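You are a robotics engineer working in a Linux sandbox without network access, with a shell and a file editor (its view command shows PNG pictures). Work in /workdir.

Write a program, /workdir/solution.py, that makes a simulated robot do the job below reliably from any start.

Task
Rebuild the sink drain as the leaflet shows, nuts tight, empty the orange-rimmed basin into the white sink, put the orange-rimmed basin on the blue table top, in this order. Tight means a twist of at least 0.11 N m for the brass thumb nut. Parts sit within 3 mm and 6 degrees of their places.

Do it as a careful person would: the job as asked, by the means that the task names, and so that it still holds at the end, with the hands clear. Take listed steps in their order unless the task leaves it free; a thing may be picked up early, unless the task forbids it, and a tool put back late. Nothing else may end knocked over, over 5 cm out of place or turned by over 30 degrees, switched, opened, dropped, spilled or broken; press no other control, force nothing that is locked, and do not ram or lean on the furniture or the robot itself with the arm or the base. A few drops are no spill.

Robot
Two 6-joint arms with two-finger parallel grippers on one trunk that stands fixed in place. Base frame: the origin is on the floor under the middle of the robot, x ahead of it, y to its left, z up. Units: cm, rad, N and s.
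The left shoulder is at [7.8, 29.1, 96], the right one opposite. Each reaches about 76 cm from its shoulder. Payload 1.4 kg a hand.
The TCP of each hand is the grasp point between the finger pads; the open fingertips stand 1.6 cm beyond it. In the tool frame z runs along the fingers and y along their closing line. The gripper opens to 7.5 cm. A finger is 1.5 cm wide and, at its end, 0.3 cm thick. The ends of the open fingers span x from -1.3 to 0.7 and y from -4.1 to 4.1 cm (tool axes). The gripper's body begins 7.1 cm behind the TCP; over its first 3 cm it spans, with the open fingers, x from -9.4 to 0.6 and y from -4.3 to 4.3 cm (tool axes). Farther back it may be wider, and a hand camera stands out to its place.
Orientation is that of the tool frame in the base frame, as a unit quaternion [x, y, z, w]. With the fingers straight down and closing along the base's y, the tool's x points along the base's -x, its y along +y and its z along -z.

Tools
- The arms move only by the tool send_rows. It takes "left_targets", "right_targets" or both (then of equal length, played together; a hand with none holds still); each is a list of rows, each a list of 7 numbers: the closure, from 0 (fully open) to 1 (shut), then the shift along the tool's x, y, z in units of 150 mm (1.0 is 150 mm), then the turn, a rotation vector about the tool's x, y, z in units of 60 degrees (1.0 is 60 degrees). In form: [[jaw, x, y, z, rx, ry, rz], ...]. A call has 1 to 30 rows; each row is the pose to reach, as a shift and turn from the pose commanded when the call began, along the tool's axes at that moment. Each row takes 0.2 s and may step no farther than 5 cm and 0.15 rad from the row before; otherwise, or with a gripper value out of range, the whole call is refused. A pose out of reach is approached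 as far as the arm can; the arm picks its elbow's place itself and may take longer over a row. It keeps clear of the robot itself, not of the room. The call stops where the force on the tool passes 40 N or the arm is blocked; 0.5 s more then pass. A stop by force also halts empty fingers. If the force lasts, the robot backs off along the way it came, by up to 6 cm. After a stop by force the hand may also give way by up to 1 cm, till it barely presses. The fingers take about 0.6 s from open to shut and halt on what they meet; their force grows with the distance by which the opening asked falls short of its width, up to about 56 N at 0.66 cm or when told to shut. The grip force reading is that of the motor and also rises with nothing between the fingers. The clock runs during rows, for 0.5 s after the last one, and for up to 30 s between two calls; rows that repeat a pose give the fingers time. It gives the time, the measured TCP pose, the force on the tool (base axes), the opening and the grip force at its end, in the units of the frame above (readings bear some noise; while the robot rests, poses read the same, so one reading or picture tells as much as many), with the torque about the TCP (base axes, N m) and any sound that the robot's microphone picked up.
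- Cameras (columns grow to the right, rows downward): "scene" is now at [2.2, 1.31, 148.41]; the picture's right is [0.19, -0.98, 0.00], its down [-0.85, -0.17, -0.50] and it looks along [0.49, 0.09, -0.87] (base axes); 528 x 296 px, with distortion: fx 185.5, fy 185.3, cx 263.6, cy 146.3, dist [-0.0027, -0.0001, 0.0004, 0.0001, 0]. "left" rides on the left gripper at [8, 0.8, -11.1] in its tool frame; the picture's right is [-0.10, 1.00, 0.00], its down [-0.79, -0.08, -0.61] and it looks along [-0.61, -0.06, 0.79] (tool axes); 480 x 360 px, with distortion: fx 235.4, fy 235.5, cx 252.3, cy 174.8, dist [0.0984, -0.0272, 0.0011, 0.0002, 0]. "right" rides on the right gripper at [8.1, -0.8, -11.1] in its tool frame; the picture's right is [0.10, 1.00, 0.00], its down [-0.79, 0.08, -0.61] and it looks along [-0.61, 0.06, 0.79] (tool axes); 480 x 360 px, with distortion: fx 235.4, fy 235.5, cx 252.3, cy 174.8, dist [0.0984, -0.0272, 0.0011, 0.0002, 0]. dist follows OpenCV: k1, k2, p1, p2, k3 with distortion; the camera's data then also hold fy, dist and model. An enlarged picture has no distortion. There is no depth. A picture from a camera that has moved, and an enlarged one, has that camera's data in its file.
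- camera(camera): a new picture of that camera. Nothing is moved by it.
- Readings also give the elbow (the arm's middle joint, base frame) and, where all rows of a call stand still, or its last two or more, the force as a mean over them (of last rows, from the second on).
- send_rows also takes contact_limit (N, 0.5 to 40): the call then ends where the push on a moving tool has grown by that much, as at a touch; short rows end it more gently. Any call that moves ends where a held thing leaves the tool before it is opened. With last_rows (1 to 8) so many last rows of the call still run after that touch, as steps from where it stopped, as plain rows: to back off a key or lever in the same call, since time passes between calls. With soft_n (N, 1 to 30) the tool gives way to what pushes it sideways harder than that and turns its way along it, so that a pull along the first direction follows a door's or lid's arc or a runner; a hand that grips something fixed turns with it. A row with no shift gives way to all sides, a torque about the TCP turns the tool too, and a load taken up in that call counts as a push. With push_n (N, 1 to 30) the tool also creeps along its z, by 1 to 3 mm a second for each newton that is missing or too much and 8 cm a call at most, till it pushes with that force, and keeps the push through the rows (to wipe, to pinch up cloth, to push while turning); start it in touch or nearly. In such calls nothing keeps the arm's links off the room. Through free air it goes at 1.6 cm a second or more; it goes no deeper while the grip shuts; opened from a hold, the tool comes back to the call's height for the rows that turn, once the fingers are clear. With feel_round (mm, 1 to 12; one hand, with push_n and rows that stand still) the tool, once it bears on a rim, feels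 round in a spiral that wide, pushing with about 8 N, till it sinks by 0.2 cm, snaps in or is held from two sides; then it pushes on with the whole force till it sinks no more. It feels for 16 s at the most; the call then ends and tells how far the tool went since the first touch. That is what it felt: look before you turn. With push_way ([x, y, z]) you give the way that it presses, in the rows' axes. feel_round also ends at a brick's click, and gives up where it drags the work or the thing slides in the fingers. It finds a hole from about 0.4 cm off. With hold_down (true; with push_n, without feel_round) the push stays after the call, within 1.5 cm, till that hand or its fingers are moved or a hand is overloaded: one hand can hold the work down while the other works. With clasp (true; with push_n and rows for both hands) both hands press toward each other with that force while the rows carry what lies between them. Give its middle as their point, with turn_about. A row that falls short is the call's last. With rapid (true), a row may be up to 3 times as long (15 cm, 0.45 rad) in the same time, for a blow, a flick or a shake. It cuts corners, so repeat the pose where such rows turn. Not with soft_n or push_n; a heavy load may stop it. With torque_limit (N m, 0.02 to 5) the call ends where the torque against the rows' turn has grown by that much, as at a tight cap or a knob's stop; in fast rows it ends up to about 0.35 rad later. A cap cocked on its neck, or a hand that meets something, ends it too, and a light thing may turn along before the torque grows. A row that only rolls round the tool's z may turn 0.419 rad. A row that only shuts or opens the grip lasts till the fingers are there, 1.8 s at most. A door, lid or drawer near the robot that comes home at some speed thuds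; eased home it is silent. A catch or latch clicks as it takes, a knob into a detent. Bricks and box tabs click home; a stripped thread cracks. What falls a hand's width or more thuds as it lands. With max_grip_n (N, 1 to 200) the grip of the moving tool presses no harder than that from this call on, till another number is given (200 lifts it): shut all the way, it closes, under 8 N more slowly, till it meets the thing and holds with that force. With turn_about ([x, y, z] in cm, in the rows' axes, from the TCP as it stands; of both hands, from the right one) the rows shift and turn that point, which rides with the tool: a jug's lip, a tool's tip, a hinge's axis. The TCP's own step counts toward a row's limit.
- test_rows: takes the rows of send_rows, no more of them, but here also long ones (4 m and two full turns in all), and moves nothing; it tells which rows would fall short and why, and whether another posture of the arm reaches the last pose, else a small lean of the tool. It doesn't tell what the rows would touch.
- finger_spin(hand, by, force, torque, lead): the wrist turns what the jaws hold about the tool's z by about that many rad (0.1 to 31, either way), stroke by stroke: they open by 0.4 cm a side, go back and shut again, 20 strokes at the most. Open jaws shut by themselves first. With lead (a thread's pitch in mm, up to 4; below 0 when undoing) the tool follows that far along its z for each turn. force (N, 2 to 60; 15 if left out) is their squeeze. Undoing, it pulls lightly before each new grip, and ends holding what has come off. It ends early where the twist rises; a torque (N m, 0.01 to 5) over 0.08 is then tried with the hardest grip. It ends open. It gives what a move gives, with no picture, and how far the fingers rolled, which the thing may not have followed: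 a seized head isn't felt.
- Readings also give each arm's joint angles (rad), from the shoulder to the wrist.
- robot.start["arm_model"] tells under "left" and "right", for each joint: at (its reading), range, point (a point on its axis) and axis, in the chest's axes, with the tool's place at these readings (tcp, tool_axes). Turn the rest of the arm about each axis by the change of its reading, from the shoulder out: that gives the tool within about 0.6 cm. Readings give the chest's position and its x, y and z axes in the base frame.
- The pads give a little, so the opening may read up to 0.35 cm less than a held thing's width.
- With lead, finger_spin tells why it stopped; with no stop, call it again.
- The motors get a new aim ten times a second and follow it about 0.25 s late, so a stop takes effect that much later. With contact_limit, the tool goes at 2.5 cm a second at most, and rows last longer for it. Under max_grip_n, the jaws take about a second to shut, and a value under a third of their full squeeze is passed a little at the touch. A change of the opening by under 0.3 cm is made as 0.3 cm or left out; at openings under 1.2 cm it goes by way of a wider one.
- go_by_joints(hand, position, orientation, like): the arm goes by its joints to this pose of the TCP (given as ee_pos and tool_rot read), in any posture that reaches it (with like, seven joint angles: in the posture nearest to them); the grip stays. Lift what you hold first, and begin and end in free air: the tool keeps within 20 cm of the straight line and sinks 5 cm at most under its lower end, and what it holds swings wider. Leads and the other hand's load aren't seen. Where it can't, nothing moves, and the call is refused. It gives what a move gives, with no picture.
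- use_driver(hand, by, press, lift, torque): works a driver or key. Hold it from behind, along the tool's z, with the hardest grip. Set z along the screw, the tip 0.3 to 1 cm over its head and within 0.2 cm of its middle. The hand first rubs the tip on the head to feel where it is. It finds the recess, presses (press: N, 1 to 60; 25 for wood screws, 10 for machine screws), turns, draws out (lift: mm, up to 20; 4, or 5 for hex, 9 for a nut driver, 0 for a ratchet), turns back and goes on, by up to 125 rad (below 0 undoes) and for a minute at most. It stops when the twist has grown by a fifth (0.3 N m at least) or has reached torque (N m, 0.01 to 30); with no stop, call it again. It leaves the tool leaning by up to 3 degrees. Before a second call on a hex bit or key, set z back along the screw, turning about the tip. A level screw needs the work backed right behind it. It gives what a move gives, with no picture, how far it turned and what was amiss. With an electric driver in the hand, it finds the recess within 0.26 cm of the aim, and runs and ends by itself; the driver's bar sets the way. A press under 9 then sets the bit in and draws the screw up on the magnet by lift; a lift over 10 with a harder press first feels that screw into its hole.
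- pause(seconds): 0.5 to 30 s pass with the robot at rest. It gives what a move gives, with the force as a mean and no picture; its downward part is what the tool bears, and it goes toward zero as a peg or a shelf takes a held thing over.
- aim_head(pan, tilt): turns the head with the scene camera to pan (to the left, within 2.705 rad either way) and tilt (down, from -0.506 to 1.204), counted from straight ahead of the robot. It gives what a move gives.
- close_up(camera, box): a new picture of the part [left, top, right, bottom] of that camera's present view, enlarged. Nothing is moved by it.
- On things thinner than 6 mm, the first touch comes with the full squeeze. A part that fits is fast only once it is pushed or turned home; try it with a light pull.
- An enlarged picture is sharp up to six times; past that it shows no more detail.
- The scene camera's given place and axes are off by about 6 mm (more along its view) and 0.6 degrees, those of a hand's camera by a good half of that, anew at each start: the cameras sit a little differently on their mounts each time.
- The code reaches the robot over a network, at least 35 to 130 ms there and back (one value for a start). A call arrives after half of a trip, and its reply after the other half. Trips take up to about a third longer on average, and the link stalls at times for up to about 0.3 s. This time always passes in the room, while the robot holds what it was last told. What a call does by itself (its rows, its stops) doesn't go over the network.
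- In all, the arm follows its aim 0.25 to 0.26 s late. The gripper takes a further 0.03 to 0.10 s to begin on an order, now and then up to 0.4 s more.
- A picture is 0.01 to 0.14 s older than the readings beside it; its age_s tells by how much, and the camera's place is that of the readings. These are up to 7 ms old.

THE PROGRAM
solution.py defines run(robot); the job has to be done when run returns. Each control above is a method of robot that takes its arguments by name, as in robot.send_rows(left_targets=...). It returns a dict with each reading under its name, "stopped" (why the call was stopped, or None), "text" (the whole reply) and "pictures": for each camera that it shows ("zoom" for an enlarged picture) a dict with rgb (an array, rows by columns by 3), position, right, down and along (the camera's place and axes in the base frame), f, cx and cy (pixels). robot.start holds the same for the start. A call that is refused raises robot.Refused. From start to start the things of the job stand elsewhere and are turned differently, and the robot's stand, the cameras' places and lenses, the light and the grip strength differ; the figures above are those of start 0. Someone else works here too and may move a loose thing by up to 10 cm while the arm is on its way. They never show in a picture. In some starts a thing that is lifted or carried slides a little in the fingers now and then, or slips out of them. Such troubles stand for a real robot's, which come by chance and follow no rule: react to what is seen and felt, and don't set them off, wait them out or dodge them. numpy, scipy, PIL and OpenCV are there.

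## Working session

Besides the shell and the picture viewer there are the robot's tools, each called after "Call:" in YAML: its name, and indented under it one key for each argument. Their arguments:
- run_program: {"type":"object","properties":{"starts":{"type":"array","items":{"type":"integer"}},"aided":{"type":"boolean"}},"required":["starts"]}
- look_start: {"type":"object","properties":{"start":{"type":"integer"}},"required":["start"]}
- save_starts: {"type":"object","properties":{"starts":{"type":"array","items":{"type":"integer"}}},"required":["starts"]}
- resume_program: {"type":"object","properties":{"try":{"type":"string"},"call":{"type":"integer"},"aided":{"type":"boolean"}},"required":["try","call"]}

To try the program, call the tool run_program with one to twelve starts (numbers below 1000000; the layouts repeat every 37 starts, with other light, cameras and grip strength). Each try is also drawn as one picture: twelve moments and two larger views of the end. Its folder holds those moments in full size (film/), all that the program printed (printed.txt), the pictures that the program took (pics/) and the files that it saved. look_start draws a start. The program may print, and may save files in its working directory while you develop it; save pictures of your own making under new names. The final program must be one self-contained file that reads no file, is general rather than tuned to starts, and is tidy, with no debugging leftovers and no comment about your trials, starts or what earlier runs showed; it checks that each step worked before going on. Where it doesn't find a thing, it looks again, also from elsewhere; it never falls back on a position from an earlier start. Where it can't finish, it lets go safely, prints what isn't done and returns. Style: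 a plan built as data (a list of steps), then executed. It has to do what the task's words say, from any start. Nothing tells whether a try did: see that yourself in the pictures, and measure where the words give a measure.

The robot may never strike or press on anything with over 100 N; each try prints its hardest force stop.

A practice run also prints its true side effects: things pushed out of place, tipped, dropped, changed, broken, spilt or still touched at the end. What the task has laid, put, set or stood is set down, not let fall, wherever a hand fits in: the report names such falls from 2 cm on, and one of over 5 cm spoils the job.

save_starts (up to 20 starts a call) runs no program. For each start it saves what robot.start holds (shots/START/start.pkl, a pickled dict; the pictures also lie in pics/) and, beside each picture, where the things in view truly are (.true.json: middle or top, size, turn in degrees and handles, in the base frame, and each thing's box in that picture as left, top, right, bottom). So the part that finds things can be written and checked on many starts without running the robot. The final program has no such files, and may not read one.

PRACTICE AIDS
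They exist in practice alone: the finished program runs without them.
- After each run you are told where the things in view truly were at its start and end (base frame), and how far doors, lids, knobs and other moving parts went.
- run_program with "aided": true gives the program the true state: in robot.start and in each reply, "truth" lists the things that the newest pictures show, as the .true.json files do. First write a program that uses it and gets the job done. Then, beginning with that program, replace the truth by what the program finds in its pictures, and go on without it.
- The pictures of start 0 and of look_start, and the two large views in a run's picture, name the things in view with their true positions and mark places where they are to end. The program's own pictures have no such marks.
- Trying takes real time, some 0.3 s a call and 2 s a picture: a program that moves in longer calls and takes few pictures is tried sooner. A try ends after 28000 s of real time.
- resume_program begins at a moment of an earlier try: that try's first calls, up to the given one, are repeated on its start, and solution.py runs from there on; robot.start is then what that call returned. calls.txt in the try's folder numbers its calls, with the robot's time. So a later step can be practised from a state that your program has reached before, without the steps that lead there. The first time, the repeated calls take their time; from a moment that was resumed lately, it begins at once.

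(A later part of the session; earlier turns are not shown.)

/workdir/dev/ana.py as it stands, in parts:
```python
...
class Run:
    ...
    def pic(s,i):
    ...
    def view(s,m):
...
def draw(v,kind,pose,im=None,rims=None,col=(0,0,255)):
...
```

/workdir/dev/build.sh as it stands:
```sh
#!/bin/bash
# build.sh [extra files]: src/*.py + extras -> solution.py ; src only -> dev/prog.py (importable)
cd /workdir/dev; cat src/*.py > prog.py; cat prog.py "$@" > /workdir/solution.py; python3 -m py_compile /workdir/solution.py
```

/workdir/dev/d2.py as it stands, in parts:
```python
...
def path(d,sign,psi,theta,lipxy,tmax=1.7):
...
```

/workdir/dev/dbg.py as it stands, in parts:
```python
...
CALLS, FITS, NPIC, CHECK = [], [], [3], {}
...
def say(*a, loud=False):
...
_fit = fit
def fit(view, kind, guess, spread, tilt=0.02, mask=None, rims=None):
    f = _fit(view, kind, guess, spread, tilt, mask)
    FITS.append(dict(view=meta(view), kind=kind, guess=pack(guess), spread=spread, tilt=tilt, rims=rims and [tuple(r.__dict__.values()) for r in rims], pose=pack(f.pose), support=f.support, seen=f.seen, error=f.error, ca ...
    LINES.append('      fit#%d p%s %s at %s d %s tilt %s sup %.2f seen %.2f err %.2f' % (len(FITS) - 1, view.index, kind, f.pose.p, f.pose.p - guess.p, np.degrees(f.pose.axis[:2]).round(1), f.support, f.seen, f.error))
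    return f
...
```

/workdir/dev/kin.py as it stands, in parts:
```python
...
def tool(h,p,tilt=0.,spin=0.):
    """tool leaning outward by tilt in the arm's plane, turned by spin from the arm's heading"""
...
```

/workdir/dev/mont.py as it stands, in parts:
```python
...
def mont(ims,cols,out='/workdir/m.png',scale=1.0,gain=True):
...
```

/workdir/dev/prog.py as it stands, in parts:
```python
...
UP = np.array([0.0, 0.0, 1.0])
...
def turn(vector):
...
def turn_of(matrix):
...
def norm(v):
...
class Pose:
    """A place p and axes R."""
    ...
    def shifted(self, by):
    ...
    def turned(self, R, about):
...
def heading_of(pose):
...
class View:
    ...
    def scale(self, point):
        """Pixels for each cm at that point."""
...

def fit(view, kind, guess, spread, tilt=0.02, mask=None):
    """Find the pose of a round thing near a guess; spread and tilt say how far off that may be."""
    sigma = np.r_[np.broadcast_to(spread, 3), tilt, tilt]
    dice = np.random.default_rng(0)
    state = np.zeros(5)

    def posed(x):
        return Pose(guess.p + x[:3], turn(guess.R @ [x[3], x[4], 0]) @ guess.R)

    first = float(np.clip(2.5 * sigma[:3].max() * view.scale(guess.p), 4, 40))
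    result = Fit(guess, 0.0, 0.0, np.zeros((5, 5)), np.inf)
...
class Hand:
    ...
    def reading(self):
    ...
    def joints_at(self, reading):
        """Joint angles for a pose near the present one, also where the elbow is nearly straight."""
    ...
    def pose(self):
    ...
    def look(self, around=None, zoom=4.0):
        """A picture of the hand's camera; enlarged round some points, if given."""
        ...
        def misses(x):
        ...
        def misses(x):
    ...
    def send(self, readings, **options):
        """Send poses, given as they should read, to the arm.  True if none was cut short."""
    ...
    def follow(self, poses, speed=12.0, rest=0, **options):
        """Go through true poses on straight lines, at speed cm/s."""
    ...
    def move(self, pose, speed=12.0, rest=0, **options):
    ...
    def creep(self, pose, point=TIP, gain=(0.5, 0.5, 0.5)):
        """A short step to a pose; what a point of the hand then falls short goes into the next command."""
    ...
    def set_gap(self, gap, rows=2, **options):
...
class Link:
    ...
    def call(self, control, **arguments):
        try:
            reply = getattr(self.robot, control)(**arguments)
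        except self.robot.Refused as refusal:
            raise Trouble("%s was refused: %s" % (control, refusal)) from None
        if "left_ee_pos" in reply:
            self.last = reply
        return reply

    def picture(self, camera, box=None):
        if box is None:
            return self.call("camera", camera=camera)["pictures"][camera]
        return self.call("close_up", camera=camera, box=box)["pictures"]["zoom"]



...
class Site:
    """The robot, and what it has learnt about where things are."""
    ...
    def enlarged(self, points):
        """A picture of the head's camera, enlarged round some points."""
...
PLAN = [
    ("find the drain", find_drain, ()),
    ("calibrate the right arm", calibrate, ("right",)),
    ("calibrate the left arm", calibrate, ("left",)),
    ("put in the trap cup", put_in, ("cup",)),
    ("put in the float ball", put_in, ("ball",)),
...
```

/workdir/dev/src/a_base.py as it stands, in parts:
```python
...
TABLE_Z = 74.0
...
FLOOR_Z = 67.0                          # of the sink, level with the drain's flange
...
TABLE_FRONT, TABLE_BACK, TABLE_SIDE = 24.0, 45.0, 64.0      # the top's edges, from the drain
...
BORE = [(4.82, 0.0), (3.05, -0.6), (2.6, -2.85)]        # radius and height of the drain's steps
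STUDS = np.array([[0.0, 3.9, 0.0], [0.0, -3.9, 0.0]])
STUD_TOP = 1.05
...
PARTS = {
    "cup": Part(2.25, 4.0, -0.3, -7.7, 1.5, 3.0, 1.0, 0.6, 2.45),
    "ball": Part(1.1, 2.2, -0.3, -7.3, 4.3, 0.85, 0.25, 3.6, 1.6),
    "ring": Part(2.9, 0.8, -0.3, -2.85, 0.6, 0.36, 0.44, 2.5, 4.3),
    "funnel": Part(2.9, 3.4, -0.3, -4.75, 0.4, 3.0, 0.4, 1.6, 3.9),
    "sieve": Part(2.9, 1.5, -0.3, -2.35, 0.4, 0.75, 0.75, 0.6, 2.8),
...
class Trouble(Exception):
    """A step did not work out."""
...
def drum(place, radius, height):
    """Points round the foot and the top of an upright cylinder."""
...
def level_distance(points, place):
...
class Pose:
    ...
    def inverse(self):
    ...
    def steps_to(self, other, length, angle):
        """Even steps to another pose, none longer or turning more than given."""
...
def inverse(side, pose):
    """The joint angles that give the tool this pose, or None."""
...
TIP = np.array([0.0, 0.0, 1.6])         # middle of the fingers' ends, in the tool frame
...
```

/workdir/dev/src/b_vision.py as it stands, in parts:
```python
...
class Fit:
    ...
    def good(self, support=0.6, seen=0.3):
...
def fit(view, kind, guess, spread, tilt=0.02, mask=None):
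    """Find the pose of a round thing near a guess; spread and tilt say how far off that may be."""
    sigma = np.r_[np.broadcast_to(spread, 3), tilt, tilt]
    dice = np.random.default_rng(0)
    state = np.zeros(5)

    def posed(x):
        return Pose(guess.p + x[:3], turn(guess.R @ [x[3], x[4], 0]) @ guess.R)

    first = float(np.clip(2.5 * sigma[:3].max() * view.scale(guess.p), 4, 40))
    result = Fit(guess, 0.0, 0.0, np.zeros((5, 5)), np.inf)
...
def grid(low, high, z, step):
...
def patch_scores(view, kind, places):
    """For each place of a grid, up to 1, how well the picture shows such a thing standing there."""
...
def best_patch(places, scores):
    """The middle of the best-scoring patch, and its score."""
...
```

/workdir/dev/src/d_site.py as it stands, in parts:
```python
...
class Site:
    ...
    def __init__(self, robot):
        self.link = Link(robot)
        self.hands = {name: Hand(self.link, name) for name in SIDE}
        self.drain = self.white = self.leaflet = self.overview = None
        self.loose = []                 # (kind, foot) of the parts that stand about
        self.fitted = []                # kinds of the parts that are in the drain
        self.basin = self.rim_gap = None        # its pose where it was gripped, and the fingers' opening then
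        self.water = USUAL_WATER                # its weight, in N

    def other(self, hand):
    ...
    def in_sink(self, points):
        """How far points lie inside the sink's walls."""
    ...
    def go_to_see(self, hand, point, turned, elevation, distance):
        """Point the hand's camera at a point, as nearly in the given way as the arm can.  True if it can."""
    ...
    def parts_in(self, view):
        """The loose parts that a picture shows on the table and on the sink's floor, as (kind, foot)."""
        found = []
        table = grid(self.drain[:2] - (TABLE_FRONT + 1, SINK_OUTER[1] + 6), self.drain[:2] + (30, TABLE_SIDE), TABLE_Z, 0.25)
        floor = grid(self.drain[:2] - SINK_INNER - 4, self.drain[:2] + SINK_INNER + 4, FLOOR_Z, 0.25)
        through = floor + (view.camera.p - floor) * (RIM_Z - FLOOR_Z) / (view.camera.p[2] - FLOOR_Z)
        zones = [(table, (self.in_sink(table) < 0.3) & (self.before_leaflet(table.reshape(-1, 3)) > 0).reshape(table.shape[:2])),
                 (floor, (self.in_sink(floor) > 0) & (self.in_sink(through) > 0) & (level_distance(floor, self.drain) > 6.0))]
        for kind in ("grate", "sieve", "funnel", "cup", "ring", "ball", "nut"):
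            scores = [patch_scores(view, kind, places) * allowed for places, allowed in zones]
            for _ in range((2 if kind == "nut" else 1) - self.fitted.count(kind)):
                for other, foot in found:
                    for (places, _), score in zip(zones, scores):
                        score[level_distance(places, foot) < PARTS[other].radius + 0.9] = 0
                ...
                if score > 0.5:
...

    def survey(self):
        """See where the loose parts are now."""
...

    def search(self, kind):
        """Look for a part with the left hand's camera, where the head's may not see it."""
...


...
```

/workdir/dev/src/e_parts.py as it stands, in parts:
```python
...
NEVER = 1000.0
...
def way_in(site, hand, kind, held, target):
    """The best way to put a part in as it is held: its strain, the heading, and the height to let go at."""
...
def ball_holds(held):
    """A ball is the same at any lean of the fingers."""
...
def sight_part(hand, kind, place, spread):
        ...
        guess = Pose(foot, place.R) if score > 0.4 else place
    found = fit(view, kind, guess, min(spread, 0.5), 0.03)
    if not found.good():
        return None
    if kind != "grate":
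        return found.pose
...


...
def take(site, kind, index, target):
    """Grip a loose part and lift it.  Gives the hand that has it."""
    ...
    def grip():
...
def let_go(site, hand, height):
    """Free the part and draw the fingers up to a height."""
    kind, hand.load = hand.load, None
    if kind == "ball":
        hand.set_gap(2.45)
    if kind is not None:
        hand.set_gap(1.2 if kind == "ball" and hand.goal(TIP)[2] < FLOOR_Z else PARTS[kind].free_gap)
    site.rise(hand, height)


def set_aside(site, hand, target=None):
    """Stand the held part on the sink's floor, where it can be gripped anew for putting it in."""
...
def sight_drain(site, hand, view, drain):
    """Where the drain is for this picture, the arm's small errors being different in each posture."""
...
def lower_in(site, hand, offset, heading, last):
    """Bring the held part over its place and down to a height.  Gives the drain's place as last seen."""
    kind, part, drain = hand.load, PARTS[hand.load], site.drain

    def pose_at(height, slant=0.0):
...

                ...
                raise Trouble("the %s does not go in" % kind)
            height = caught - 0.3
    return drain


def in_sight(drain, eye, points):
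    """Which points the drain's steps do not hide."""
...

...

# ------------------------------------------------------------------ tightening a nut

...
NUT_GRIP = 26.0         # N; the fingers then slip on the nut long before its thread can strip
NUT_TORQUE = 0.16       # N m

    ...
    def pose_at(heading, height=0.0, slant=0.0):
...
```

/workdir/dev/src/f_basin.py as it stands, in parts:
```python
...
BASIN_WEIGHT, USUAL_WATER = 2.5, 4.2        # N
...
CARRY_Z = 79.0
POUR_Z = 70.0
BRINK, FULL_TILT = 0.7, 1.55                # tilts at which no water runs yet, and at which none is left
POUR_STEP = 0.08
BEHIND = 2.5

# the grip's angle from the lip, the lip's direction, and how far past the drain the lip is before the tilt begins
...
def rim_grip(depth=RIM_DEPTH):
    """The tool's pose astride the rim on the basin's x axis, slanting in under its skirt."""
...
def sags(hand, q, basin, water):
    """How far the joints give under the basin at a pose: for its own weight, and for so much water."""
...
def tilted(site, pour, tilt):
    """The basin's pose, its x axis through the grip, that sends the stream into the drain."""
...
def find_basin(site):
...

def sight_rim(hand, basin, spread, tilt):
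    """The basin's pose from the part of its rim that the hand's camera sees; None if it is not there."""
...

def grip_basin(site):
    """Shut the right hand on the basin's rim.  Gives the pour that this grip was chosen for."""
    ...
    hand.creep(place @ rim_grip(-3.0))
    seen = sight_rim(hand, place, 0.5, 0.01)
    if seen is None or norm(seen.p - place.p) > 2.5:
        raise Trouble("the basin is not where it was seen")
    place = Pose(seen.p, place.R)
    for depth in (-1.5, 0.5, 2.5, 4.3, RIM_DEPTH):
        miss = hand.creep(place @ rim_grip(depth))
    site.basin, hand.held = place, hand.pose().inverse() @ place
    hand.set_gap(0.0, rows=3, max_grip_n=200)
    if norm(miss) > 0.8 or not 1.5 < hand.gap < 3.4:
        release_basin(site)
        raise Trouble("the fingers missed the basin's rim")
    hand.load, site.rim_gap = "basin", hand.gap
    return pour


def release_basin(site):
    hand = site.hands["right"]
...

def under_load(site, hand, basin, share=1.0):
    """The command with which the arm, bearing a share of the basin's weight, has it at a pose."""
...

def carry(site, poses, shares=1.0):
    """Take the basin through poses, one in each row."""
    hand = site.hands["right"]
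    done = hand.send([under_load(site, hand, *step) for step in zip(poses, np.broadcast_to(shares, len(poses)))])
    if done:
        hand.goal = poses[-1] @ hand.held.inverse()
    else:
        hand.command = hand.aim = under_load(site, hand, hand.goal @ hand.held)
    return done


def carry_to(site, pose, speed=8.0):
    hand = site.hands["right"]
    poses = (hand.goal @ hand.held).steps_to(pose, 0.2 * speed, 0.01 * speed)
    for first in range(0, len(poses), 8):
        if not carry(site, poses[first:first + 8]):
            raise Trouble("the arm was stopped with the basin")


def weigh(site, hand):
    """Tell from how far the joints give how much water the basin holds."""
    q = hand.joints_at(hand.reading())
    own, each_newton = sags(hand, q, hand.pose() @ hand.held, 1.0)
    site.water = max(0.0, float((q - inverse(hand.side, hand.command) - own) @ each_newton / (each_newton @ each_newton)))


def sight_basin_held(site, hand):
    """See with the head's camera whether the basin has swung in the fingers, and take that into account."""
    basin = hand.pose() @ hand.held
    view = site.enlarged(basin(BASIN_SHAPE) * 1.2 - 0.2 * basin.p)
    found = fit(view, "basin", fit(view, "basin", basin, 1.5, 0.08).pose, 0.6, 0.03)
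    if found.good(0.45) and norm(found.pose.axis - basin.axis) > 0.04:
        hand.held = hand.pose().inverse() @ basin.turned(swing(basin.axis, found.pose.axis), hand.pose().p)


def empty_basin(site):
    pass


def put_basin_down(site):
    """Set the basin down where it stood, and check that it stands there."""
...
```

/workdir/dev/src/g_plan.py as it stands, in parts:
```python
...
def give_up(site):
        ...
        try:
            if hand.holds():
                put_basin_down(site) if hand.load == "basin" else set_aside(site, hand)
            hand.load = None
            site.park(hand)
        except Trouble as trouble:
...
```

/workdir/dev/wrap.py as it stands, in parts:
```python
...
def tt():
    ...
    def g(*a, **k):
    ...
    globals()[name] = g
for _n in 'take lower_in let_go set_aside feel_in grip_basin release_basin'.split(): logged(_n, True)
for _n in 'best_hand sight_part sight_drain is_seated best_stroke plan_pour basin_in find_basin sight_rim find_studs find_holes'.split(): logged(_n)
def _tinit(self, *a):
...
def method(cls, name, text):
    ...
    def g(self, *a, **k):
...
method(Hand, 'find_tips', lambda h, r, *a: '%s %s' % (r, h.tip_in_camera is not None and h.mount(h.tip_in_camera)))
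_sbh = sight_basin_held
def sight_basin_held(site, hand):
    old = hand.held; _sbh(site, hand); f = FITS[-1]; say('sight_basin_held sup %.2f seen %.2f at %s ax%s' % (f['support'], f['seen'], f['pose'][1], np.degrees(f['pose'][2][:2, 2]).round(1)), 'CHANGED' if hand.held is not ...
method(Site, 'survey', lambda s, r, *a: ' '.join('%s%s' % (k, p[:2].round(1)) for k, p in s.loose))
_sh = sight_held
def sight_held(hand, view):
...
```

View /workdir/m.png

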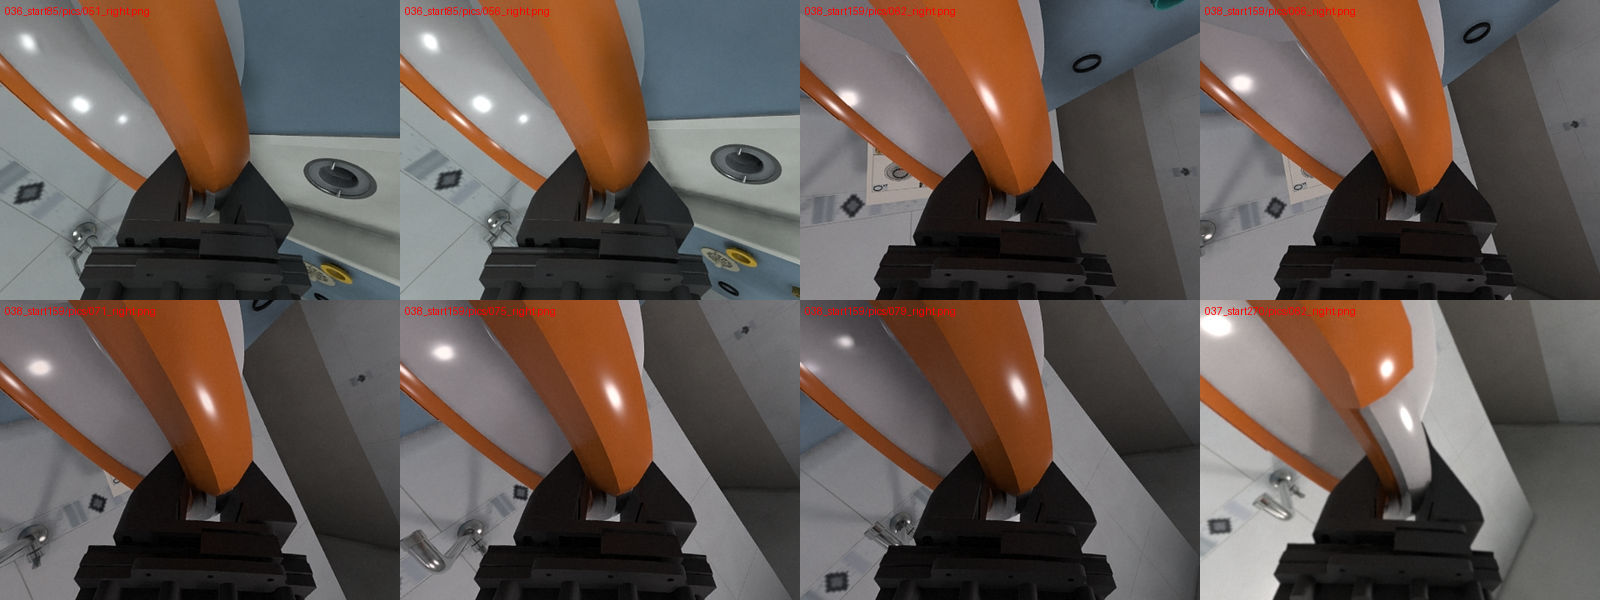

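```bash
cd /workdir/dev; python3 - <<'E'
import re
s=open('src/b_vision.py').read()
s=s.replace('''def fit(view, kind, guess, spread, tilt=0.02, mask=None):
    """Find the pose of a round thing near a guess; spread and tilt say how far off that may be."""''','''def fit(view, kind, guess, spread, tilt=0.02, mask=None, pivot=None):
    """Find the pose of a round thing near a guess; spread and tilt, about its foot or a pivot, say how far off that may be."""''')
s=s.replace('''        return Pose(guess.p + x[:3], turn(guess.R @ [x[3], x[4], 0]) @ guess.R)

    first = float(np.clip(2.5 * sigma[:3].max() * view.scale(guess.p), 4, 40))''','''        return guess.turned(turn(guess.R @ [x[3], x[4], 0]), pivot).shifted(x[:3])

    pivot = guess.p if pivot is None else pivot
    first = float(np.clip(2.5 * max(sigma[:3].max(), tilt * norm(guess.p - pivot)) * view.scale(guess.p), 4, 40))''')
open('src/b_vision.py','w').write(s)
s=open('dbg.py').read()
s=s.replace("mask=None, rims=None):\n    f = _fit(view, kind, guess, spread, tilt, mask)","mask=None, pivot=None, rims=None):\n    f = _fit(view, kind, guess, spread, tilt, mask, pivot)")
open('dbg.py','w').write(s)
E
grep -n -A4 "def turned" src/a_base.py; ./build.sh; cat > th.py <<'E'
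from ana import *
import prog
def thaw(x, link, memo):
    if isinstance(x, tuple):
        if x[0] == '@link': return link
        if x[0] == '@ref': return memo[x[1]]
        if x[0] == '@tuple': return tuple(thaw(v, link, memo) for v in x[1])
        o = memo[x[1]] = object.__new__(getattr(prog,x[2])); o.__dict__.update({k: thaw(v, link, memo) for k, v in x[3].items()}); return o
    if isinstance(x, dict): return {k: thaw(v, link, memo) for k, v in x.items()}
    if isinstance(x, list): return [thaw(v, link, memo) for v in x]
    return x
class L:
    def picture(s,*a): return s.pic
def site_at(R,name):
    c=R.check[name]; l=L(); l.first=c['first']; l.last=c['last']; return thaw(c['site'],l,{})
def truth_at(R,i):
    return {t['name'].split()[-1]:t for t in R.calls[i][2].get('truth',[])}
E
cat > g1.py <<'E'
from th import *
ims=[]
for rn in ['36.85','38.159']+['37.%d'%s for s in (11,48,85,122,159,196,233,270)]:
    R=Run(rn); site=site_at(R,'gripped'); hand=site.hands['right']; c0=R.check['gripped']['call']
    gauge=site.basin.p+5.8*UP-truth_at(R,c0-3)['basin']['centre']
    k=3; names=[os.path.basename(p) for p in R.pics]
    for i,c in enumerate(R.calls):
        if c[0] in('camera','close_up'):
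            k+=1
            if i>=c0 and c[1]['camera']=='right' and c[0]=='camera':
                idx=[j for j,n in enumerate(names) if n.endswith('right.png')]
                cams=[j for j,cc in enumerate(R.calls) if cc[0]=='camera' and cc[1]['camera']=='right']
                j=idx[len(idx)-len(cams)+cams.index(i)]
                site.link.pic=R.pic(j-R.off); site.link.last=next(cc[2] for cc in R.calls[:i+1][::-1] if 'left_ee_pos' in cc[2])
                v=hand.look(); g=v.tool@hand.held; piv=v.tool(np.array([0,0,-1.0]))
                far=lambda P: np.linalg.norm(P-piv,axis=1)>19
                f=fit(v,'basin',g,0.1,0.12,far,piv); t=truth_at(R,i).get('basin')
                rel=turn_of(g.R.T@f.pose.R)
                print(rn,i,'sup %.2f seen %.2f'%(f.support,f.seen),'swing',np.degrees(rel[:2]).round(1),'tilt nom %.1f fit %.1f true %s'%(np.degrees(g.tilt),np.degrees(f.pose.tilt),t['tilt']),'cen err nom',(g(5.8*UP)-gauge-t['centre']).round(1),'fit',(f.pose(5.8*UP)-gauge-t['centre']).round(1))
                if len(ims)<8 and (rn[1]=='7' or i%3==0): ims.append(draw(v,'basin',f.pose,draw(v,'basin',g,col=(0,255,0))))
mont(ims,4,scale=0.8,gain=False)
E
python3 g1.py
```

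```text
147:    def turned(self, R, about):
148-        return Pose(about + R @ (self.p - about), R @ self.R)
149-
150-    def steps_to(self, other, length, angle):
151-        """Even steps to another pose, none longer or turning more than given."""
36.85 41 sup 0.54 seen 0.22 swing [0.4 2.5] tilt nom 4.4 fit 2.3 true 1 cen err nom [ 0.6  0.7 -0.4] fit [0.7 0.6 0.2]
36.85 43 sup 0.46 seen 0.22 swing [0.1 2.4] tilt nom 4.4 fit 2.2 true 1 cen err nom [ 0.5  0.7 -0.4] fit [0.6 0.6 0.1]
36.85 45 sup 0.64 seen 0.22 swing [2.  4.3] tilt nom 4.4 fit 3.2 true 1 cen err nom [ 0.6  0.7 -0.3] fit [0.7 0.6 0.6]
36.85 48 sup 0.54 seen 0.22 swing [0.4 2.5] tilt nom 4.0 fit 1.9 true 1 cen err nom [ 0.7  0.9 -0.4] fit [0.8 0.8 0.1]
36.85 57 sup 0.60 seen 0.23 swing [1.3 2.7] tilt nom 88.1 fit 85.1 true 85 cen err nom [0.6 0.8 0.5] fit [0.6 0.2 0.4]
38.159 48 sup 0.53 seen 0.22 swing [0.5 3.8] tilt nom 50.2 fit 46.7 true 45 cen err nom [1.2 1.7 0. ] fit [1.2 1.  0.4]
38.159 50 sup 0.67 seen 0.22 swing [1.9 4.3] tilt nom 55.8 fit 51.2 true 50 cen err nom [1.2 1.6 0.1] fit [1.3 0.8 0.5]
38.159 52 sup 0.62 seen 0.22 swing [1.8 4.3] tilt nom 61.4 fit 56.8 true 56 cen err nom [1.2 1.7 0.3] fit [1.3 0.9 0.6]
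38.159 54 sup 0.53 seen 0.22 swing [0.4 3.7] tilt nom 66.6 fit 63.2 true 61 cen err nom [1.3 1.8 0.3] fit [1.4 1.  0.5]
38.159 56 sup 0.56 seen 0.22 swing [1.1 3.9] tilt nom 72.6 fit 68.6 true 67 cen err nom [1.2 1.8 0.4] fit [1.3 0.9 0.5]
38.159 58 sup 0.56 seen 0.22 swing [0.2 3.6] tilt nom 78.5 fit 75.2 true 73 cen err nom [1.1 1.9 0.5] fit [1.2 1.1 0.5]
38.159 60 sup 0.41 seen 0.21 swing [0.1 3.7] tilt nom 84.0 fit 80.8 true 79 cen err nom [1.1 1.7 0.5] fit [1.2 0.9 0.5]
38.159 62 sup 0.41 seen 0.21 swing [0.  3.8] tilt nom 89.7 fit 86.4 true 84 cen err nom [1.1 1.6 0.6] fit [1.2 0.8 0.4]
38.159 64 sup 0.48 seen 0.21 swing [-0.1  3.7] tilt nom 92.6 fit 89.4 true 87 cen err nom [1.  1.6 0.6] fit [1.1 0.8 0.5]
37.11 48 sup 0.43 seen 0.24 swing [0.5 4.1] tilt nom 92.1 fit 88.2 true 87 cen err nom [0.6 1.5 0.8] fit [0.7 0.7 0.6]
37.48 48 sup 0.47 seen 0.21 swing [-0.1  4.9] tilt nom 93.1 fit 88.9 true 87 cen err nom [0.3 1.8 0.7] fit [0.4 0.7 0.5]
37.85 48 sup 0.60 seen 0.23 swing [1.2 1.6] tilt nom 86.2 fit 84.2 true 84 cen err nom [0.6 0.6 0.6] fit [0.6 0.2 0.6]
37.122 48 sup 0.49 seen 0.22 swing [-0.   4.4] tilt nom 95.2 fit 91.4 true 90 cen err nom [0.6 1.5 0.6] fit [1.  0.7 0.3]
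37.159 48 sup 0.57 seen 0.23 swing [5.8 3.1] tilt nom 92.5 fit 86.9 true 87 cen err nom [1.5 0.7 1.1] fit [1.4 0.2 0.9]
37.196 48 sup 0.47 seen 0.22 swing [0.2 3.6] tilt nom 92.0 fit 88.8 true 87 cen err nom [1.1 1.6 0.7] fit [1.2 0.8 0.6]
37.233 48 sup 0.47 seen 0.23 swing [-0.2  4.5] tilt nom 92.8 fit 89.0 true 87 cen err nom [0.4 1.7 0.6] fit [0.5 0.7 0.4]
37.270 49 sup 0.44 seen 0.21 swing [0.1 5.4] tilt nom 94.7 fit 90.8 true 89 cen err nom [0.4 1.7 0.8] fit [0.5 0.6 0.6]
```

View /workdir/m.png

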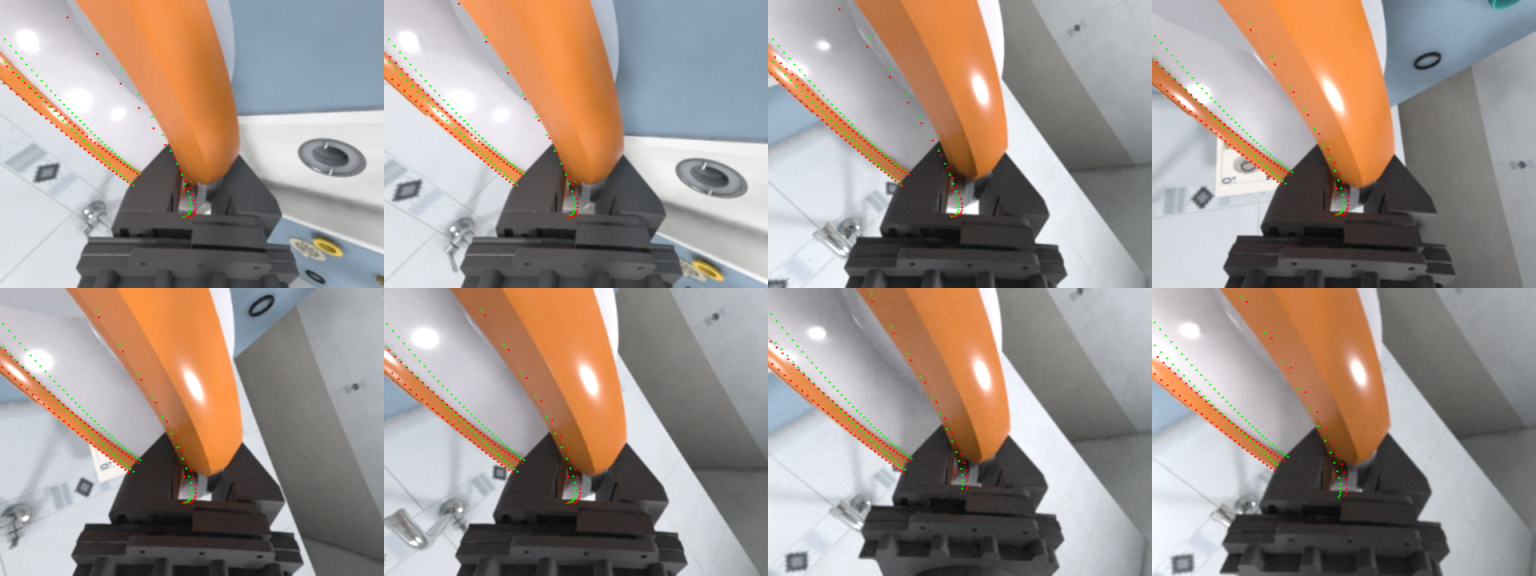

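```bash
cd /workdir/dev; python3 - <<'E'
s=open('g1.py').read()
s=s.replace("    k=3;","    T=[truth_at(R,i) for i in range(c0)]; top=[t['top'] for t in T if 'top' in t][-1]; g0=gauge; gauge=site.drain-(np.array(top.get('top',top.get('centre')))-[11,0,7]); print(rn,'gauge basin',g0,'drain',gauge,'grip yaw %.0f'%np.degrees(site.basin.yaw),'basin before/after shut',T[-3]['basin']['centre'],T[-3]['basin']['yaw'],T[-1]['basin']['centre'],T[-1]['basin']['yaw'])\n    k=3;")
s=s.replace("                print(rn,i,","                if rn[1]=='7' or i in (41,57,52): print('   ',rn,i,")
open('g1.py','w').write(s)
E
python3 g1.py
```

```text
36.85 gauge basin [-1.71  0.    0.54] drain [-0.47  0.77  0.  ] grip yaw 141 basin before/after shut [52.9, -44.6, 79.8] 176.0 [52.4, -45.5, 80.4] 171.0
    36.85 41 sup 0.54 seen 0.22 swing [0.4 2.5] tilt nom 4.4 fit 2.3 true 1 cen err nom [-0.7 -0.1  0.2] fit [-0.6 -0.1  0.7]
    36.85 57 sup 0.60 seen 0.23 swing [1.3 2.7] tilt nom 88.1 fit 85.1 true 85 cen err nom [-0.6  0.   1. ] fit [-0.6 -0.5  0.9]
38.159 gauge basin [-0.96 -0.92  0.37] drain [ 0.27 -0.21  0.  ] grip yaw 141 basin before/after shut [52.9, -44.6, 79.8] 176.0 [52.2, -45.7, 80.5] 171.0
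    38.159 52 sup 0.62 seen 0.22 swing [1.8 4.3] tilt nom 61.4 fit 56.8 true 56 cen err nom [0.  1.  0.6] fit [0.1 0.2 0.9]
37.11 gauge basin [-0.39  1.06  0.33] drain [0.49 1.65 0.  ] grip yaw 141 basin before/after shut [52.9, -44.6, 79.8] 176.0 [52.2, -45.5, 80.5] 171.0
    37.11 48 sup 0.43 seen 0.24 swing [0.5 4.1] tilt nom 92.1 fit 88.2 true 87 cen err nom [-0.3  1.   1.1] fit [-0.2  0.1  0.9]
37.48 gauge basin [-0.68  0.61  0.37] drain [0.23 1.31 0.  ] grip yaw 141 basin before/after shut [52.9, -44.6, 79.8] 176.0 [52.5, -45.2, 80.6] 173.0
    37.48 48 sup 0.47 seen 0.21 swing [-0.1  4.9] tilt nom 93.1 fit 88.9 true 87 cen err nom [-0.6  1.1  1. ] fit [-0.5  0.   0.8]
37.85 gauge basin [-1.7  -0.01  0.47] drain [-0.47  0.79  0.  ] grip yaw 141 basin before/after shut [52.9, -44.6, 79.8] 176.0 [52.3, -45.6, 80.4] 171.0
    37.85 48 sup 0.60 seen 0.23 swing [1.2 1.6] tilt nom 86.2 fit 84.2 true 84 cen err nom [-0.7 -0.2  1.1] fit [-0.6 -0.6  1.1]
37.122 gauge basin [-1.76 -1.05  0.3 ] drain [-0.6  -0.51  0.  ] grip yaw 135 basin before/after shut [52.9, -44.6, 79.8] 176.0 [52.3, -45.3, 80.6] 172.0
    37.122 48 sup 0.49 seen 0.22 swing [-0.   4.4] tilt nom 95.2 fit 91.4 true 90 cen err nom [-0.6  1.   0.9] fit [-0.2  0.1  0.6]
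37.159 gauge basin [-0.96 -0.92  0.36] drain [ 0.27 -0.21  0.  ] grip yaw 141 basin before/after shut [52.9, -44.6, 79.8] 176.0 [52.2, -45.6, 80.5] 171.0
    37.159 48 sup 0.57 seen 0.23 swing [5.8 3.1] tilt nom 92.5 fit 86.9 true 87 cen err nom [0.2 0.  1.5] fit [ 0.1 -0.6  1.3]
37.196 gauge basin [-2.49 -0.42  0.34] drain [-1.25  0.21  0.  ] grip yaw 141 basin before/after shut [52.9, -44.6, 79.8] 176.0 [52.4, -45.4, 80.5] 172.0
    37.196 48 sup 0.47 seen 0.22 swing [0.2 3.6] tilt nom 92.0 fit 88.8 true 87 cen err nom [-0.1  1.   1.1] fit [-0.1  0.2  0.9]
37.233 gauge basin [-0.51 -0.63  0.39] drain [ 0.32 -0.13  0.  ] grip yaw 141 basin before/after shut [52.9, -44.6, 79.8] 176.0 [52.3, -45.3, 80.5] 172.0
    37.233 48 sup 0.47 seen 0.23 swing [-0.2  4.5] tilt nom 92.8 fit 89.0 true 87 cen err nom [-0.5  1.2  0.9] fit [-0.4  0.2  0.8]
37.270 gauge basin [-0.92 -0.29  0.38] drain [-0.34 -0.01  0.  ] grip yaw 124 basin before/after shut [52.9, -44.6, 79.8] 176.0 [52.3, -45.2, 80.7] 173.0
    37.270 49 sup 0.44 seen 0.21 swing [0.1 5.4] tilt nom 94.7 fit 90.8 true 89 cen err nom [-0.1  1.4  1.2] fit [-0.1  0.3  1. ]
```

```bash
cd /workdir/dev; rm -rf src_old3; cp -r src src_old3; python3 - <<'E'
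s=open('src/b_vision.py').read()
s=s.replace("sigma = np.r_[np.broadcast_to(spread, 3), tilt, tilt]","sigma = np.r_[np.broadcast_to(spread, 3), np.broadcast_to(tilt, 2)]")
s=s.replace("max(sigma[:3].max(), tilt * norm(guess.p - pivot))","max(sigma[:3].max(), sigma[3:].max() * norm(guess.p - pivot))")
open('src/b_vision.py','w').write(s)

s=open('src/f_basin.py').read()
s=s.replace('''BRINK, FULL_TILT = 0.7, 1.55                # tilts at which no water runs yet, and at which none is left
POUR_STEP = 0.08
BEHIND = 2.5
''','''BRINK, DRY_TILT, FULL_TILT = 0.7, 1.36, 1.55        # no water runs yet; the last has run; the tilt that is aimed for
POUR_RATE = 0.1                             # rad/s; faster, the stream is wider than the drain
BEHIND = 3.0                                # how far the stream is thrown from the lip
''')
a=s.index("def sight_rim(");b=s.index("def grip_basin(")
s=s[:a]+s[b:]
s=s.replace('''    seen = sight_rim(hand, place, 0.5, 0.01)
    if seen is None or norm(seen.p - place.p) > 2.5:
        raise Trouble("the basin is not where it was seen")
    place = Pose(seen.p, place.R)
''','''    found = fit(hand.look(), "basin", place, 0.5, 0.01)
    if not found.good(0.5, 0.1) or norm(found.pose.p - place.p) > 2.5:
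        raise Trouble("the basin is not where it was seen")
    place = Pose(found.pose.p, place.R)
''')
s=s.replace('''    site.basin, hand.held = place, hand.pose().inverse() @ place
    hand.set_gap(0.0, rows=3, max_grip_n=200)
    if norm(miss) > 0.8 or not 1.5 < hand.gap < 3.4:
        release_basin(site)
        raise Trouble("the fingers missed the basin's rim")
    hand.load, site.rim_gap = "basin", hand.gap
    return pour
''','''    site.basin_way, hand.held = [place], hand.pose().inverse() @ place
    hand.set_gap(0.0, rows=3, max_grip_n=200)
    if norm(miss) > 0.8 or not 1.5 < hand.gap < 3.4:
        release_basin(site)
        raise Trouble("the fingers missed the basin's rim")
    hand.load, hand.lag = "basin", np.zeros(3)
    return pour
''' if False else '''    site.basin_way, hand.held = [place], hand.pose().inverse() @ place
    hand.set_gap(0.0, rows=3, max_grip_n=200)
    if norm(miss) > 0.8 or not 1.5 < hand.gap < 3.4:
        raise Trouble("the fingers missed the basin's rim")
    hand.load = "basin"
    return pour
''')
a=s.index("def release_basin(");b=s.index("def under_load(")
s=s[:a]+s[b:]
a=s.index("def carry(site")
s=s[:a]+'''def carry(site, poses, shares=1.0):
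    """Take the basin through poses, one in each row.  True if the arm was not stopped."""
    hand = site.hands["right"]
    done = hand.send([under_load(site, hand, *step) for step in zip(poses, np.broadcast_to(shares, len(poses)))])
    if done:
        hand.goal = poses[-1] @ hand.held.inverse()
    else:
        hand.command = hand.aim = under_load(site, hand, hand.goal @ hand.held)
    return done


def carry_to(site, pose, speed=8.0):
    """Take the basin to a pose on a straight line, in short calls, between which the grip is checked."""
    hand = site.hands["right"]
    for _ in range(3):
        poses = (hand.goal @ hand.held).steps_to(pose, 0.2 * speed, 0.02 * speed)
        if all(hand.holds() and carry(site, poses[first:first + 8]) for first in range(0, len(poses), 8)):
            return
    raise Trouble("the arm was stopped with the basin" if hand.holds() else "the basin slipped out of the fingers")


def weigh(site, hand):
    """Tell from how far the joints give how much water the basin holds."""
    q = hand.joints_at(hand.reading())
    own, each_newton = sags(hand, q, hand.pose() @ hand.held, 1.0)
    site.water = max(0.0, float((q - inverse(hand.side, hand.command) - own) @ each_newton / (each_newton @ each_newton)))


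def sight_basin_held(hand):
    """See by its far rim how the basin has swung in the fingers, and take that into account."""
    view = hand.look()
    pivot = view.tool(-UP)
    found = fit(view, "basin", view.tool @ hand.held, 0.1, (0.03, 0.1),
                lambda points: np.linalg.norm(points - pivot, axis=1) > 19, pivot)
    if found.good(0.3, 0.1):
        hand.held = view.tool.inverse() @ found.pose
    if hand.gap < 1.5 or norm(hand.held.axis - rim_grip().inverse().axis) > 0.25:
        raise Trouble("the basin slid in the fingers")


def pour_out(site, pour):
    """Lift the gripped basin, bring it over the sink, and tilt it evenly till it is empty."""
    hand, place = site.hands["right"], site.basin_way[0]
    carry(site, [place] * 5, np.linspace(0.2, 1.0, 5))
    for height in (2.5, CARRY_Z - TABLE_Z):
        carry_to(site, place.shifted(UP * height), 3.0)
        weigh(site, hand)
        sight_basin_held(hand)
    site.basin_way.append(place.shifted(UP * (CARRY_Z - TABLE_Z)))
    for tilt in (0.0, BRINK / 2, BRINK):
        carry_to(site, tilted(site, pour, tilt))
        site.basin_way.append(tilted(site, pour, tilt))
        sight_basin_held(hand)
    tilts = np.r_[np.arange(BRINK + 0.1, DRY_TILT, 0.2 * POUR_RATE), np.linspace(DRY_TILT, FULL_TILT, 3)]
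    whole = carry(site, [tilted(site, pour, tilt) for tilt in tilts])
    site.link.call("pause", seconds=3.0)
    reached = (hand.pose() @ hand.held).tilt
    site.basin_way += [tilted(site, pour, tilt) for tilt in (1.0, 1.28) if tilt < reached]
    sight_basin_held(hand)
    if not whole or (hand.pose() @ hand.held).tilt < DRY_TILT:
        raise Trouble("the basin was not tilted far enough")
    site.water = 0.0


def set_basin_down(site):
    """Take the basin back the way it came, set it down, and draw the fingers off its rim."""
    hand = site.hands["right"]
    if not site.basin_way:
        return
    if hand.holds():
        while len(site.basin_way) > 1:
            carry_to(site, site.basin_way[-1])
            site.basin_way.pop()
        carry_to(site, site.basin_way[0].shifted(UP * 0.3), 3.0)
        carry(site, site.basin_way * 5, np.linspace(1.0, 0.0, 5))
    hand.load, site.basin_way = None, []
    hand.set_gap(5.0, rows=3)
    hand.move(hand.goal @ rim_grip().inverse() @ rim_grip(-4.0), 5.0)


def empty_basin(site):
    for tries_left in (3, 2, 1, 0):
        try:
            return pour_out(site, grip_basin(site))
        except Trouble:
            if not tries_left:
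                raise
            set_basin_down(site)


def put_basin_down(site):
    """Set the basin down where it stood, and check that it stands there."""
    set_basin_down(site)
    foot = find_basin(site)
    if abs(foot[1] - site.drain[1]) > TABLE_SIDE - 5 or site.in_sink(foot) > -8:
        raise Trouble("the basin does not stand on the table top")
'''
open('src/f_basin.py','w').write(s)

s=open('src/d_site.py').read()
s=s.replace('''        self.basin = self.rim_gap = None        # its pose where it was gripped, and the fingers' opening then
        self.water = USUAL_WATER                # its weight, in N
''','''        self.basin_way = []             # the poses that the basin has passed since it was gripped
        self.water = USUAL_WATER        # the weight of what it holds, in N
''')
s=s.replace("(level_distance(floor, self.drain) > 6.0))]","(level_distance(floor, self.drain) > 7.0))]")
s=s.replace('''    def search(self, kind):''','''    def misses(self, kind):
        """Whether a part of this kind is neither fitted nor known to stand about."""
        return [other for other, _ in self.loose].count(kind) + self.fitted.count(kind) < (2 if kind == "nut" else 1)

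    def search(self, kind):''')
open('src/d_site.py','w').write(s)

s=open('src/g_plan.py').read()
s=s.replace('''            if hand.holds():
                put_basin_down(site) if hand.load == "basin" else set_aside(site, hand)
            hand.load = None
''','''            if hand.name == "right":
                set_basin_down(site)
            if hand.holds():
                set_aside(site, hand)
            hand.load = None
''')
open('src/g_plan.py','w').write(s)

s=open('src/e_parts.py').read()
s=s.replace('''    found = fit(view, kind, guess, min(spread, 0.5), 0.03)
    if not found.good():
        return None
''','''    found = next((one for one in (fit(view, kind, guess, min(spread, 0.5), tilt) for tilt in (0.03, 0.2)) if one.good()), None)
    if found is None:
        return None
''')
s=s.replace('''    if kind == "ball":
        hand.set_gap(2.45)
''','''    if kind == "ball":
        for gap in (1.95, 2.35):
            hand.set_gap(gap)
''')
s=s.replace('''            height = caught - 0.3
    return drain
''','''            height = caught - 0.3
    if kind == "ball":
        for gain in (0.6, 0.6, 0.0):
            hand.creep(pose_at(height), hand.held.p, (gain, gain, 0.0))
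''')
s=s.replace('''Bring the held part over its place and down to a height.  Gives the drain's place as last seen.''','''Bring the held part over its place and down to a height.''')
a=s.index("def in_sight(");b=s.index("# ------------------------------------------------------------------ tightening")
s=s[:a]+'''def in_sight(drain, steps, eye, points):
    """Which points the drain's steps do not hide."""
    seen = np.ones(len(points), bool)
    for radius, z in steps:
        share = (drain[2] + z - points[:, 2:]) / (eye[2] - points[:, 2:])
        seen &= (share[:, 0] <= 0) | (level_distance(points + share * (eye - points), drain) < radius - 0.05)
    return seen


def sight_in_drain(site, hand, kind, offset):
    """A part's pose from its seat, if the hand's camera shows it in or on the drain; else None."""
    part = PARTS[kind]
    view = hand.look(drum(site.drain, 7.0, 1.5))
    drain = sight_drain(site, hand, view, site.drain)
    seat, steps = drain + offset + part.seat * UP, BORE + [CUP_MOUTH] * (kind == "ball")

    def fitted(foot, spread, tilt):
        return fit(view, kind, Pose(foot), spread, tilt, lambda points: in_sight(drain, steps, view.camera.p, points))

    found = fitted(seat, (0.4, 0.4, 0.03), 1e-3) if kind == "ball" else fitted(seat, 0.2, 0.04)
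    if not found.good(0.5, 0.15):
        places = grid(drain[:2] - 13, drain[:2] + 13, FLOOR_Z, 0.2)
        allowed = (level_distance(places, drain) < 7.5) & (level_distance(places, drain - offset) > 2.0)
        guesses = [seat + height * UP for height in np.linspace(0.6, part.entry - part.seat + 0.3, 3)]
        guesses.append(best_patch(places, patch_scores(view, kind, places) * allowed)[0])
        found = max((fitted(foot, 0.6, 0.25) for foot in guesses), key=lambda one: one.support * (one.seen > 0.3))
        if not found.good():
            return None
    return found.pose.shifted(-seat)


def is_seated(kind, off):
    """Whether a pose from a part's seat is as near as a picture can tell."""
    return (off is not None and off.tilt < 0.09 and abs(off.p[2] - 0.2) < 0.45
            and level_distance(off.p, 0.0) < (0.9 if kind == "ball" else 0.5))


def look_into_drain(site, hand, kind, offset):
    """A part's pose from its seat, seen from above and, if need be, from another side; None if it is not there."""
    off = None
    for way in ((0.0, 1.4, 24.0), (0.5, 1.15, 24.0)):
        if not is_seated(kind, off) and site.go_to_see(hand, site.drain + offset + PARTS[kind].seat * UP, *way):
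            off = sight_in_drain(site, hand, kind, offset) or off
    return off


def fetch(site, kind, target):
    """Take the loose part of a kind that is nearest to the drain.  Gives the hand that has it."""
    if not any(other == kind for other, _ in site.loose):
        site.search(kind)
    choices = [(level_distance(foot, site.drain), k) for k, (other, foot) in enumerate(site.loose) if other == kind]
    if not choices:
        raise Trouble("the %s was not found" % kind)
    return take(site, kind, min(choices)[1], target)


def seat_held(site, hand, offset, regrip):
    """Put the held part in and check how it sits, or set it aside for another grip."""
    kind, target = hand.load, site.drain + offset
    holds = ball_holds(hand.held) if kind == "ball" else [hand.held]
    (cost, heading, last), held = min(((way_in(site, hand, kind, h, target), h) for h in holds), key=lambda way: way[0])
    if cost >= NEVER or regrip:
        set_aside(site, hand, target)
        raise Trouble("the %s needs another grip" % kind)
    hand.held = held
    lower_in(site, hand, offset, heading, last)
    let_go(site, hand, FLOOR_Z + 6.0)
    if not is_seated(kind, (look_into_drain if kind == "ball" else sight_in_drain)(site, hand, kind, offset)):
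        raise Trouble("the %s is not seated" % kind)


def put_in(site, kind, stud=None):
    """Fetch a part and seat it in the drain, a nut on one of the studs."""
    offset = np.zeros(3) if stud is None else STUDS[stud]
    hand, tries, failures = site.hands["left"], 0, []
    while len(failures) < 7:
        try:
            if not hand.holds():
                site.survey()
                off = look_into_drain(site, hand, kind, offset) if failures and site.misses(kind) else None
                if is_seated(kind, off):
                    return site.fitted.append(kind)
                if off is not None:
                    site.loose.append((kind, site.drain + offset + PARTS[kind].seat * UP + off.p))
                hand, tries = fetch(site, kind, site.drain + offset), 0
            tries += 1
            seat_held(site, hand, offset, tries > 2)
            return site.fitted.append(kind)
        except Trouble as trouble:
            failures.append(trouble)
            for one in site.hands.values():
                if one.holds():
                    hand = one
                else:
                    let_go(site, one, one.goal(TIP)[2] + 2.0 * (one.goal(TIP)[2] < 82))
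    raise failures[-1]


'''+s[b:]
s=s.replace("NUT_TORQUE = 0.16 ","NUT_TORQUE = 0.2  ")
open('src/e_parts.py','w').write(s)
s=open('src/a_base.py').read()
s=s.replace("STUDS = np.array","CUP_MOUTH = (1.76, -3.7)                # the same of the seated trap cup's rim\nSTUDS = np.array",1)
open('src/a_base.py','w').write(s)

s=open('wrap.py').read()
s=s.replace("grip_basin release_basin'","grip_basin set_basin_down'").replace("is_seated best_stroke","sight_in_drain best_stroke").replace(" sight_rim "," ")
a=s.index("_sbh =");b=s.index("method(Site, 'survey'")
s=s[:a]+'''_sbh = sight_basin_held
def sight_basin_held(hand):
    try: _sbh(hand)
    finally: f = FITS[-1]; say('sight_basin_held sup %.2f seen %.2f swing %s tilt %.1f' % (f['support'], f['seen'], np.degrees(turn_of(rim_grip().R @ hand.held.R)).round(1), np.degrees((hand.pose() @ hand.held).tilt)), tt())
'''+s[b:]
open('wrap.py','w').write(s)
E
cat s1.py; grep -n "def __bool__\|def __len__" src/a_base.py
```

```text
B = [0, 1, 13, 14, 15]
BY_START = {2: (B, {}), 9: (B, dict(POUR_STEP=0.1)), 11: (B, dict(POUR_Z=78.0)), 12: (B, dict(POUR_STEP=0.015)), 5: (None, dict(POUR_Z=78.0, POUR_STEP=0.1))}
_rise = Site.rise
def rise(self, hand, height, speed=8.0):
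    import inspect
    fr = inspect.currentframe().f_back
    if fr.f_code.co_name == 'tighten' and fr.f_locals['stud'] == 0:
        L = fr.f_locals; h0 = L['headings'][L['middle']]
        hand.follow([L['pose_at'](h) for h in L['headings'] if h0 <= h < heading_of(hand.goal)] + [L['pose_at'](h0)])
        hand.set_gap(0.0, max_grip_n=26)
        for k in range(14):
            hand.move(L['pose_at'](h0 - 0.02 * k), 3.0, rest=1); say('probe', k, 'heading %.3f gap %.2f' % (heading_of(hand.pose()) - h0, hand.gap), self.link.last[hand.name + '_wrist_torque'], tt())
        hand.set_gap(3.2, max_grip_n=200)
    _rise(self, hand, height, speed)
Site.rise = rise
```

```bash
cd /workdir/dev; sed -i 's/steps_to(pose, 0.2 \* speed, 0.02 \* speed)/steps_to(pose, 0.2 * speed, 0.01 * speed)/' src/f_basin.py; cat > s1.py <<'E'
PROBE = False
def V(rate, d, **k): return (None, dict(POUR_RATE=rate, BEHIND=d, **k))
BY_START = {0: V(.1, 3, PROBE=True), 1: V(.07, 3, PROBE=True), 2: V(.14, 3), 4: V(.1, 4.5), 6: V(.14, 4.5), 7: V(.07, 1.5), 8: V(.045, 3), 10: V(.1, 1.5)}
_rise = Site.rise
def rise(self, hand, height, speed=8.0):
    import inspect
    fr = inspect.currentframe().f_back
    if PROBE and fr.f_code.co_name == 'tighten' and fr.f_locals['stud'] == 0:
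        L = fr.f_locals; h0 = L['headings'][1]
        hand.follow([L['pose_at'](h) for h in L['headings'][::-1] if h0 >= h > heading_of(hand.goal)] + [L['pose_at'](h0)])
        hand.set_gap(0.0, max_grip_n=26)
        for k in range(14):
            hand.move(L['pose_at'](h0 - 0.06 * k), 3.0, rest=1); say('probe', k, 'heading %.3f gap %.2f' % (heading_of(hand.pose()) - h0, hand.gap), self.link.last[hand.name + '_wrist_torque'], tt())
        hand.set_gap(3.2, max_grip_n=200)
    _rise(self, hand, height, speed)
Site.rise = rise
_clear = clear_hands
def clear_hands(site):
    _clear(site); site.enlarged(drum(site.drain, 25.0, 10.0)); say('rate', POUR_RATE, 'behind', BEHIND, loud=True)
PLAN[-1] = (PLAN[-1][0], clear_hands, ())
E
./build.sh dbg.py wrap.py s1.py; python3 -m pyflakes prog.py 2>/dev/null | head; grep -n "site.basin\b\|rim_gap" prog.py wrap.py
```

```text
(no output)
```

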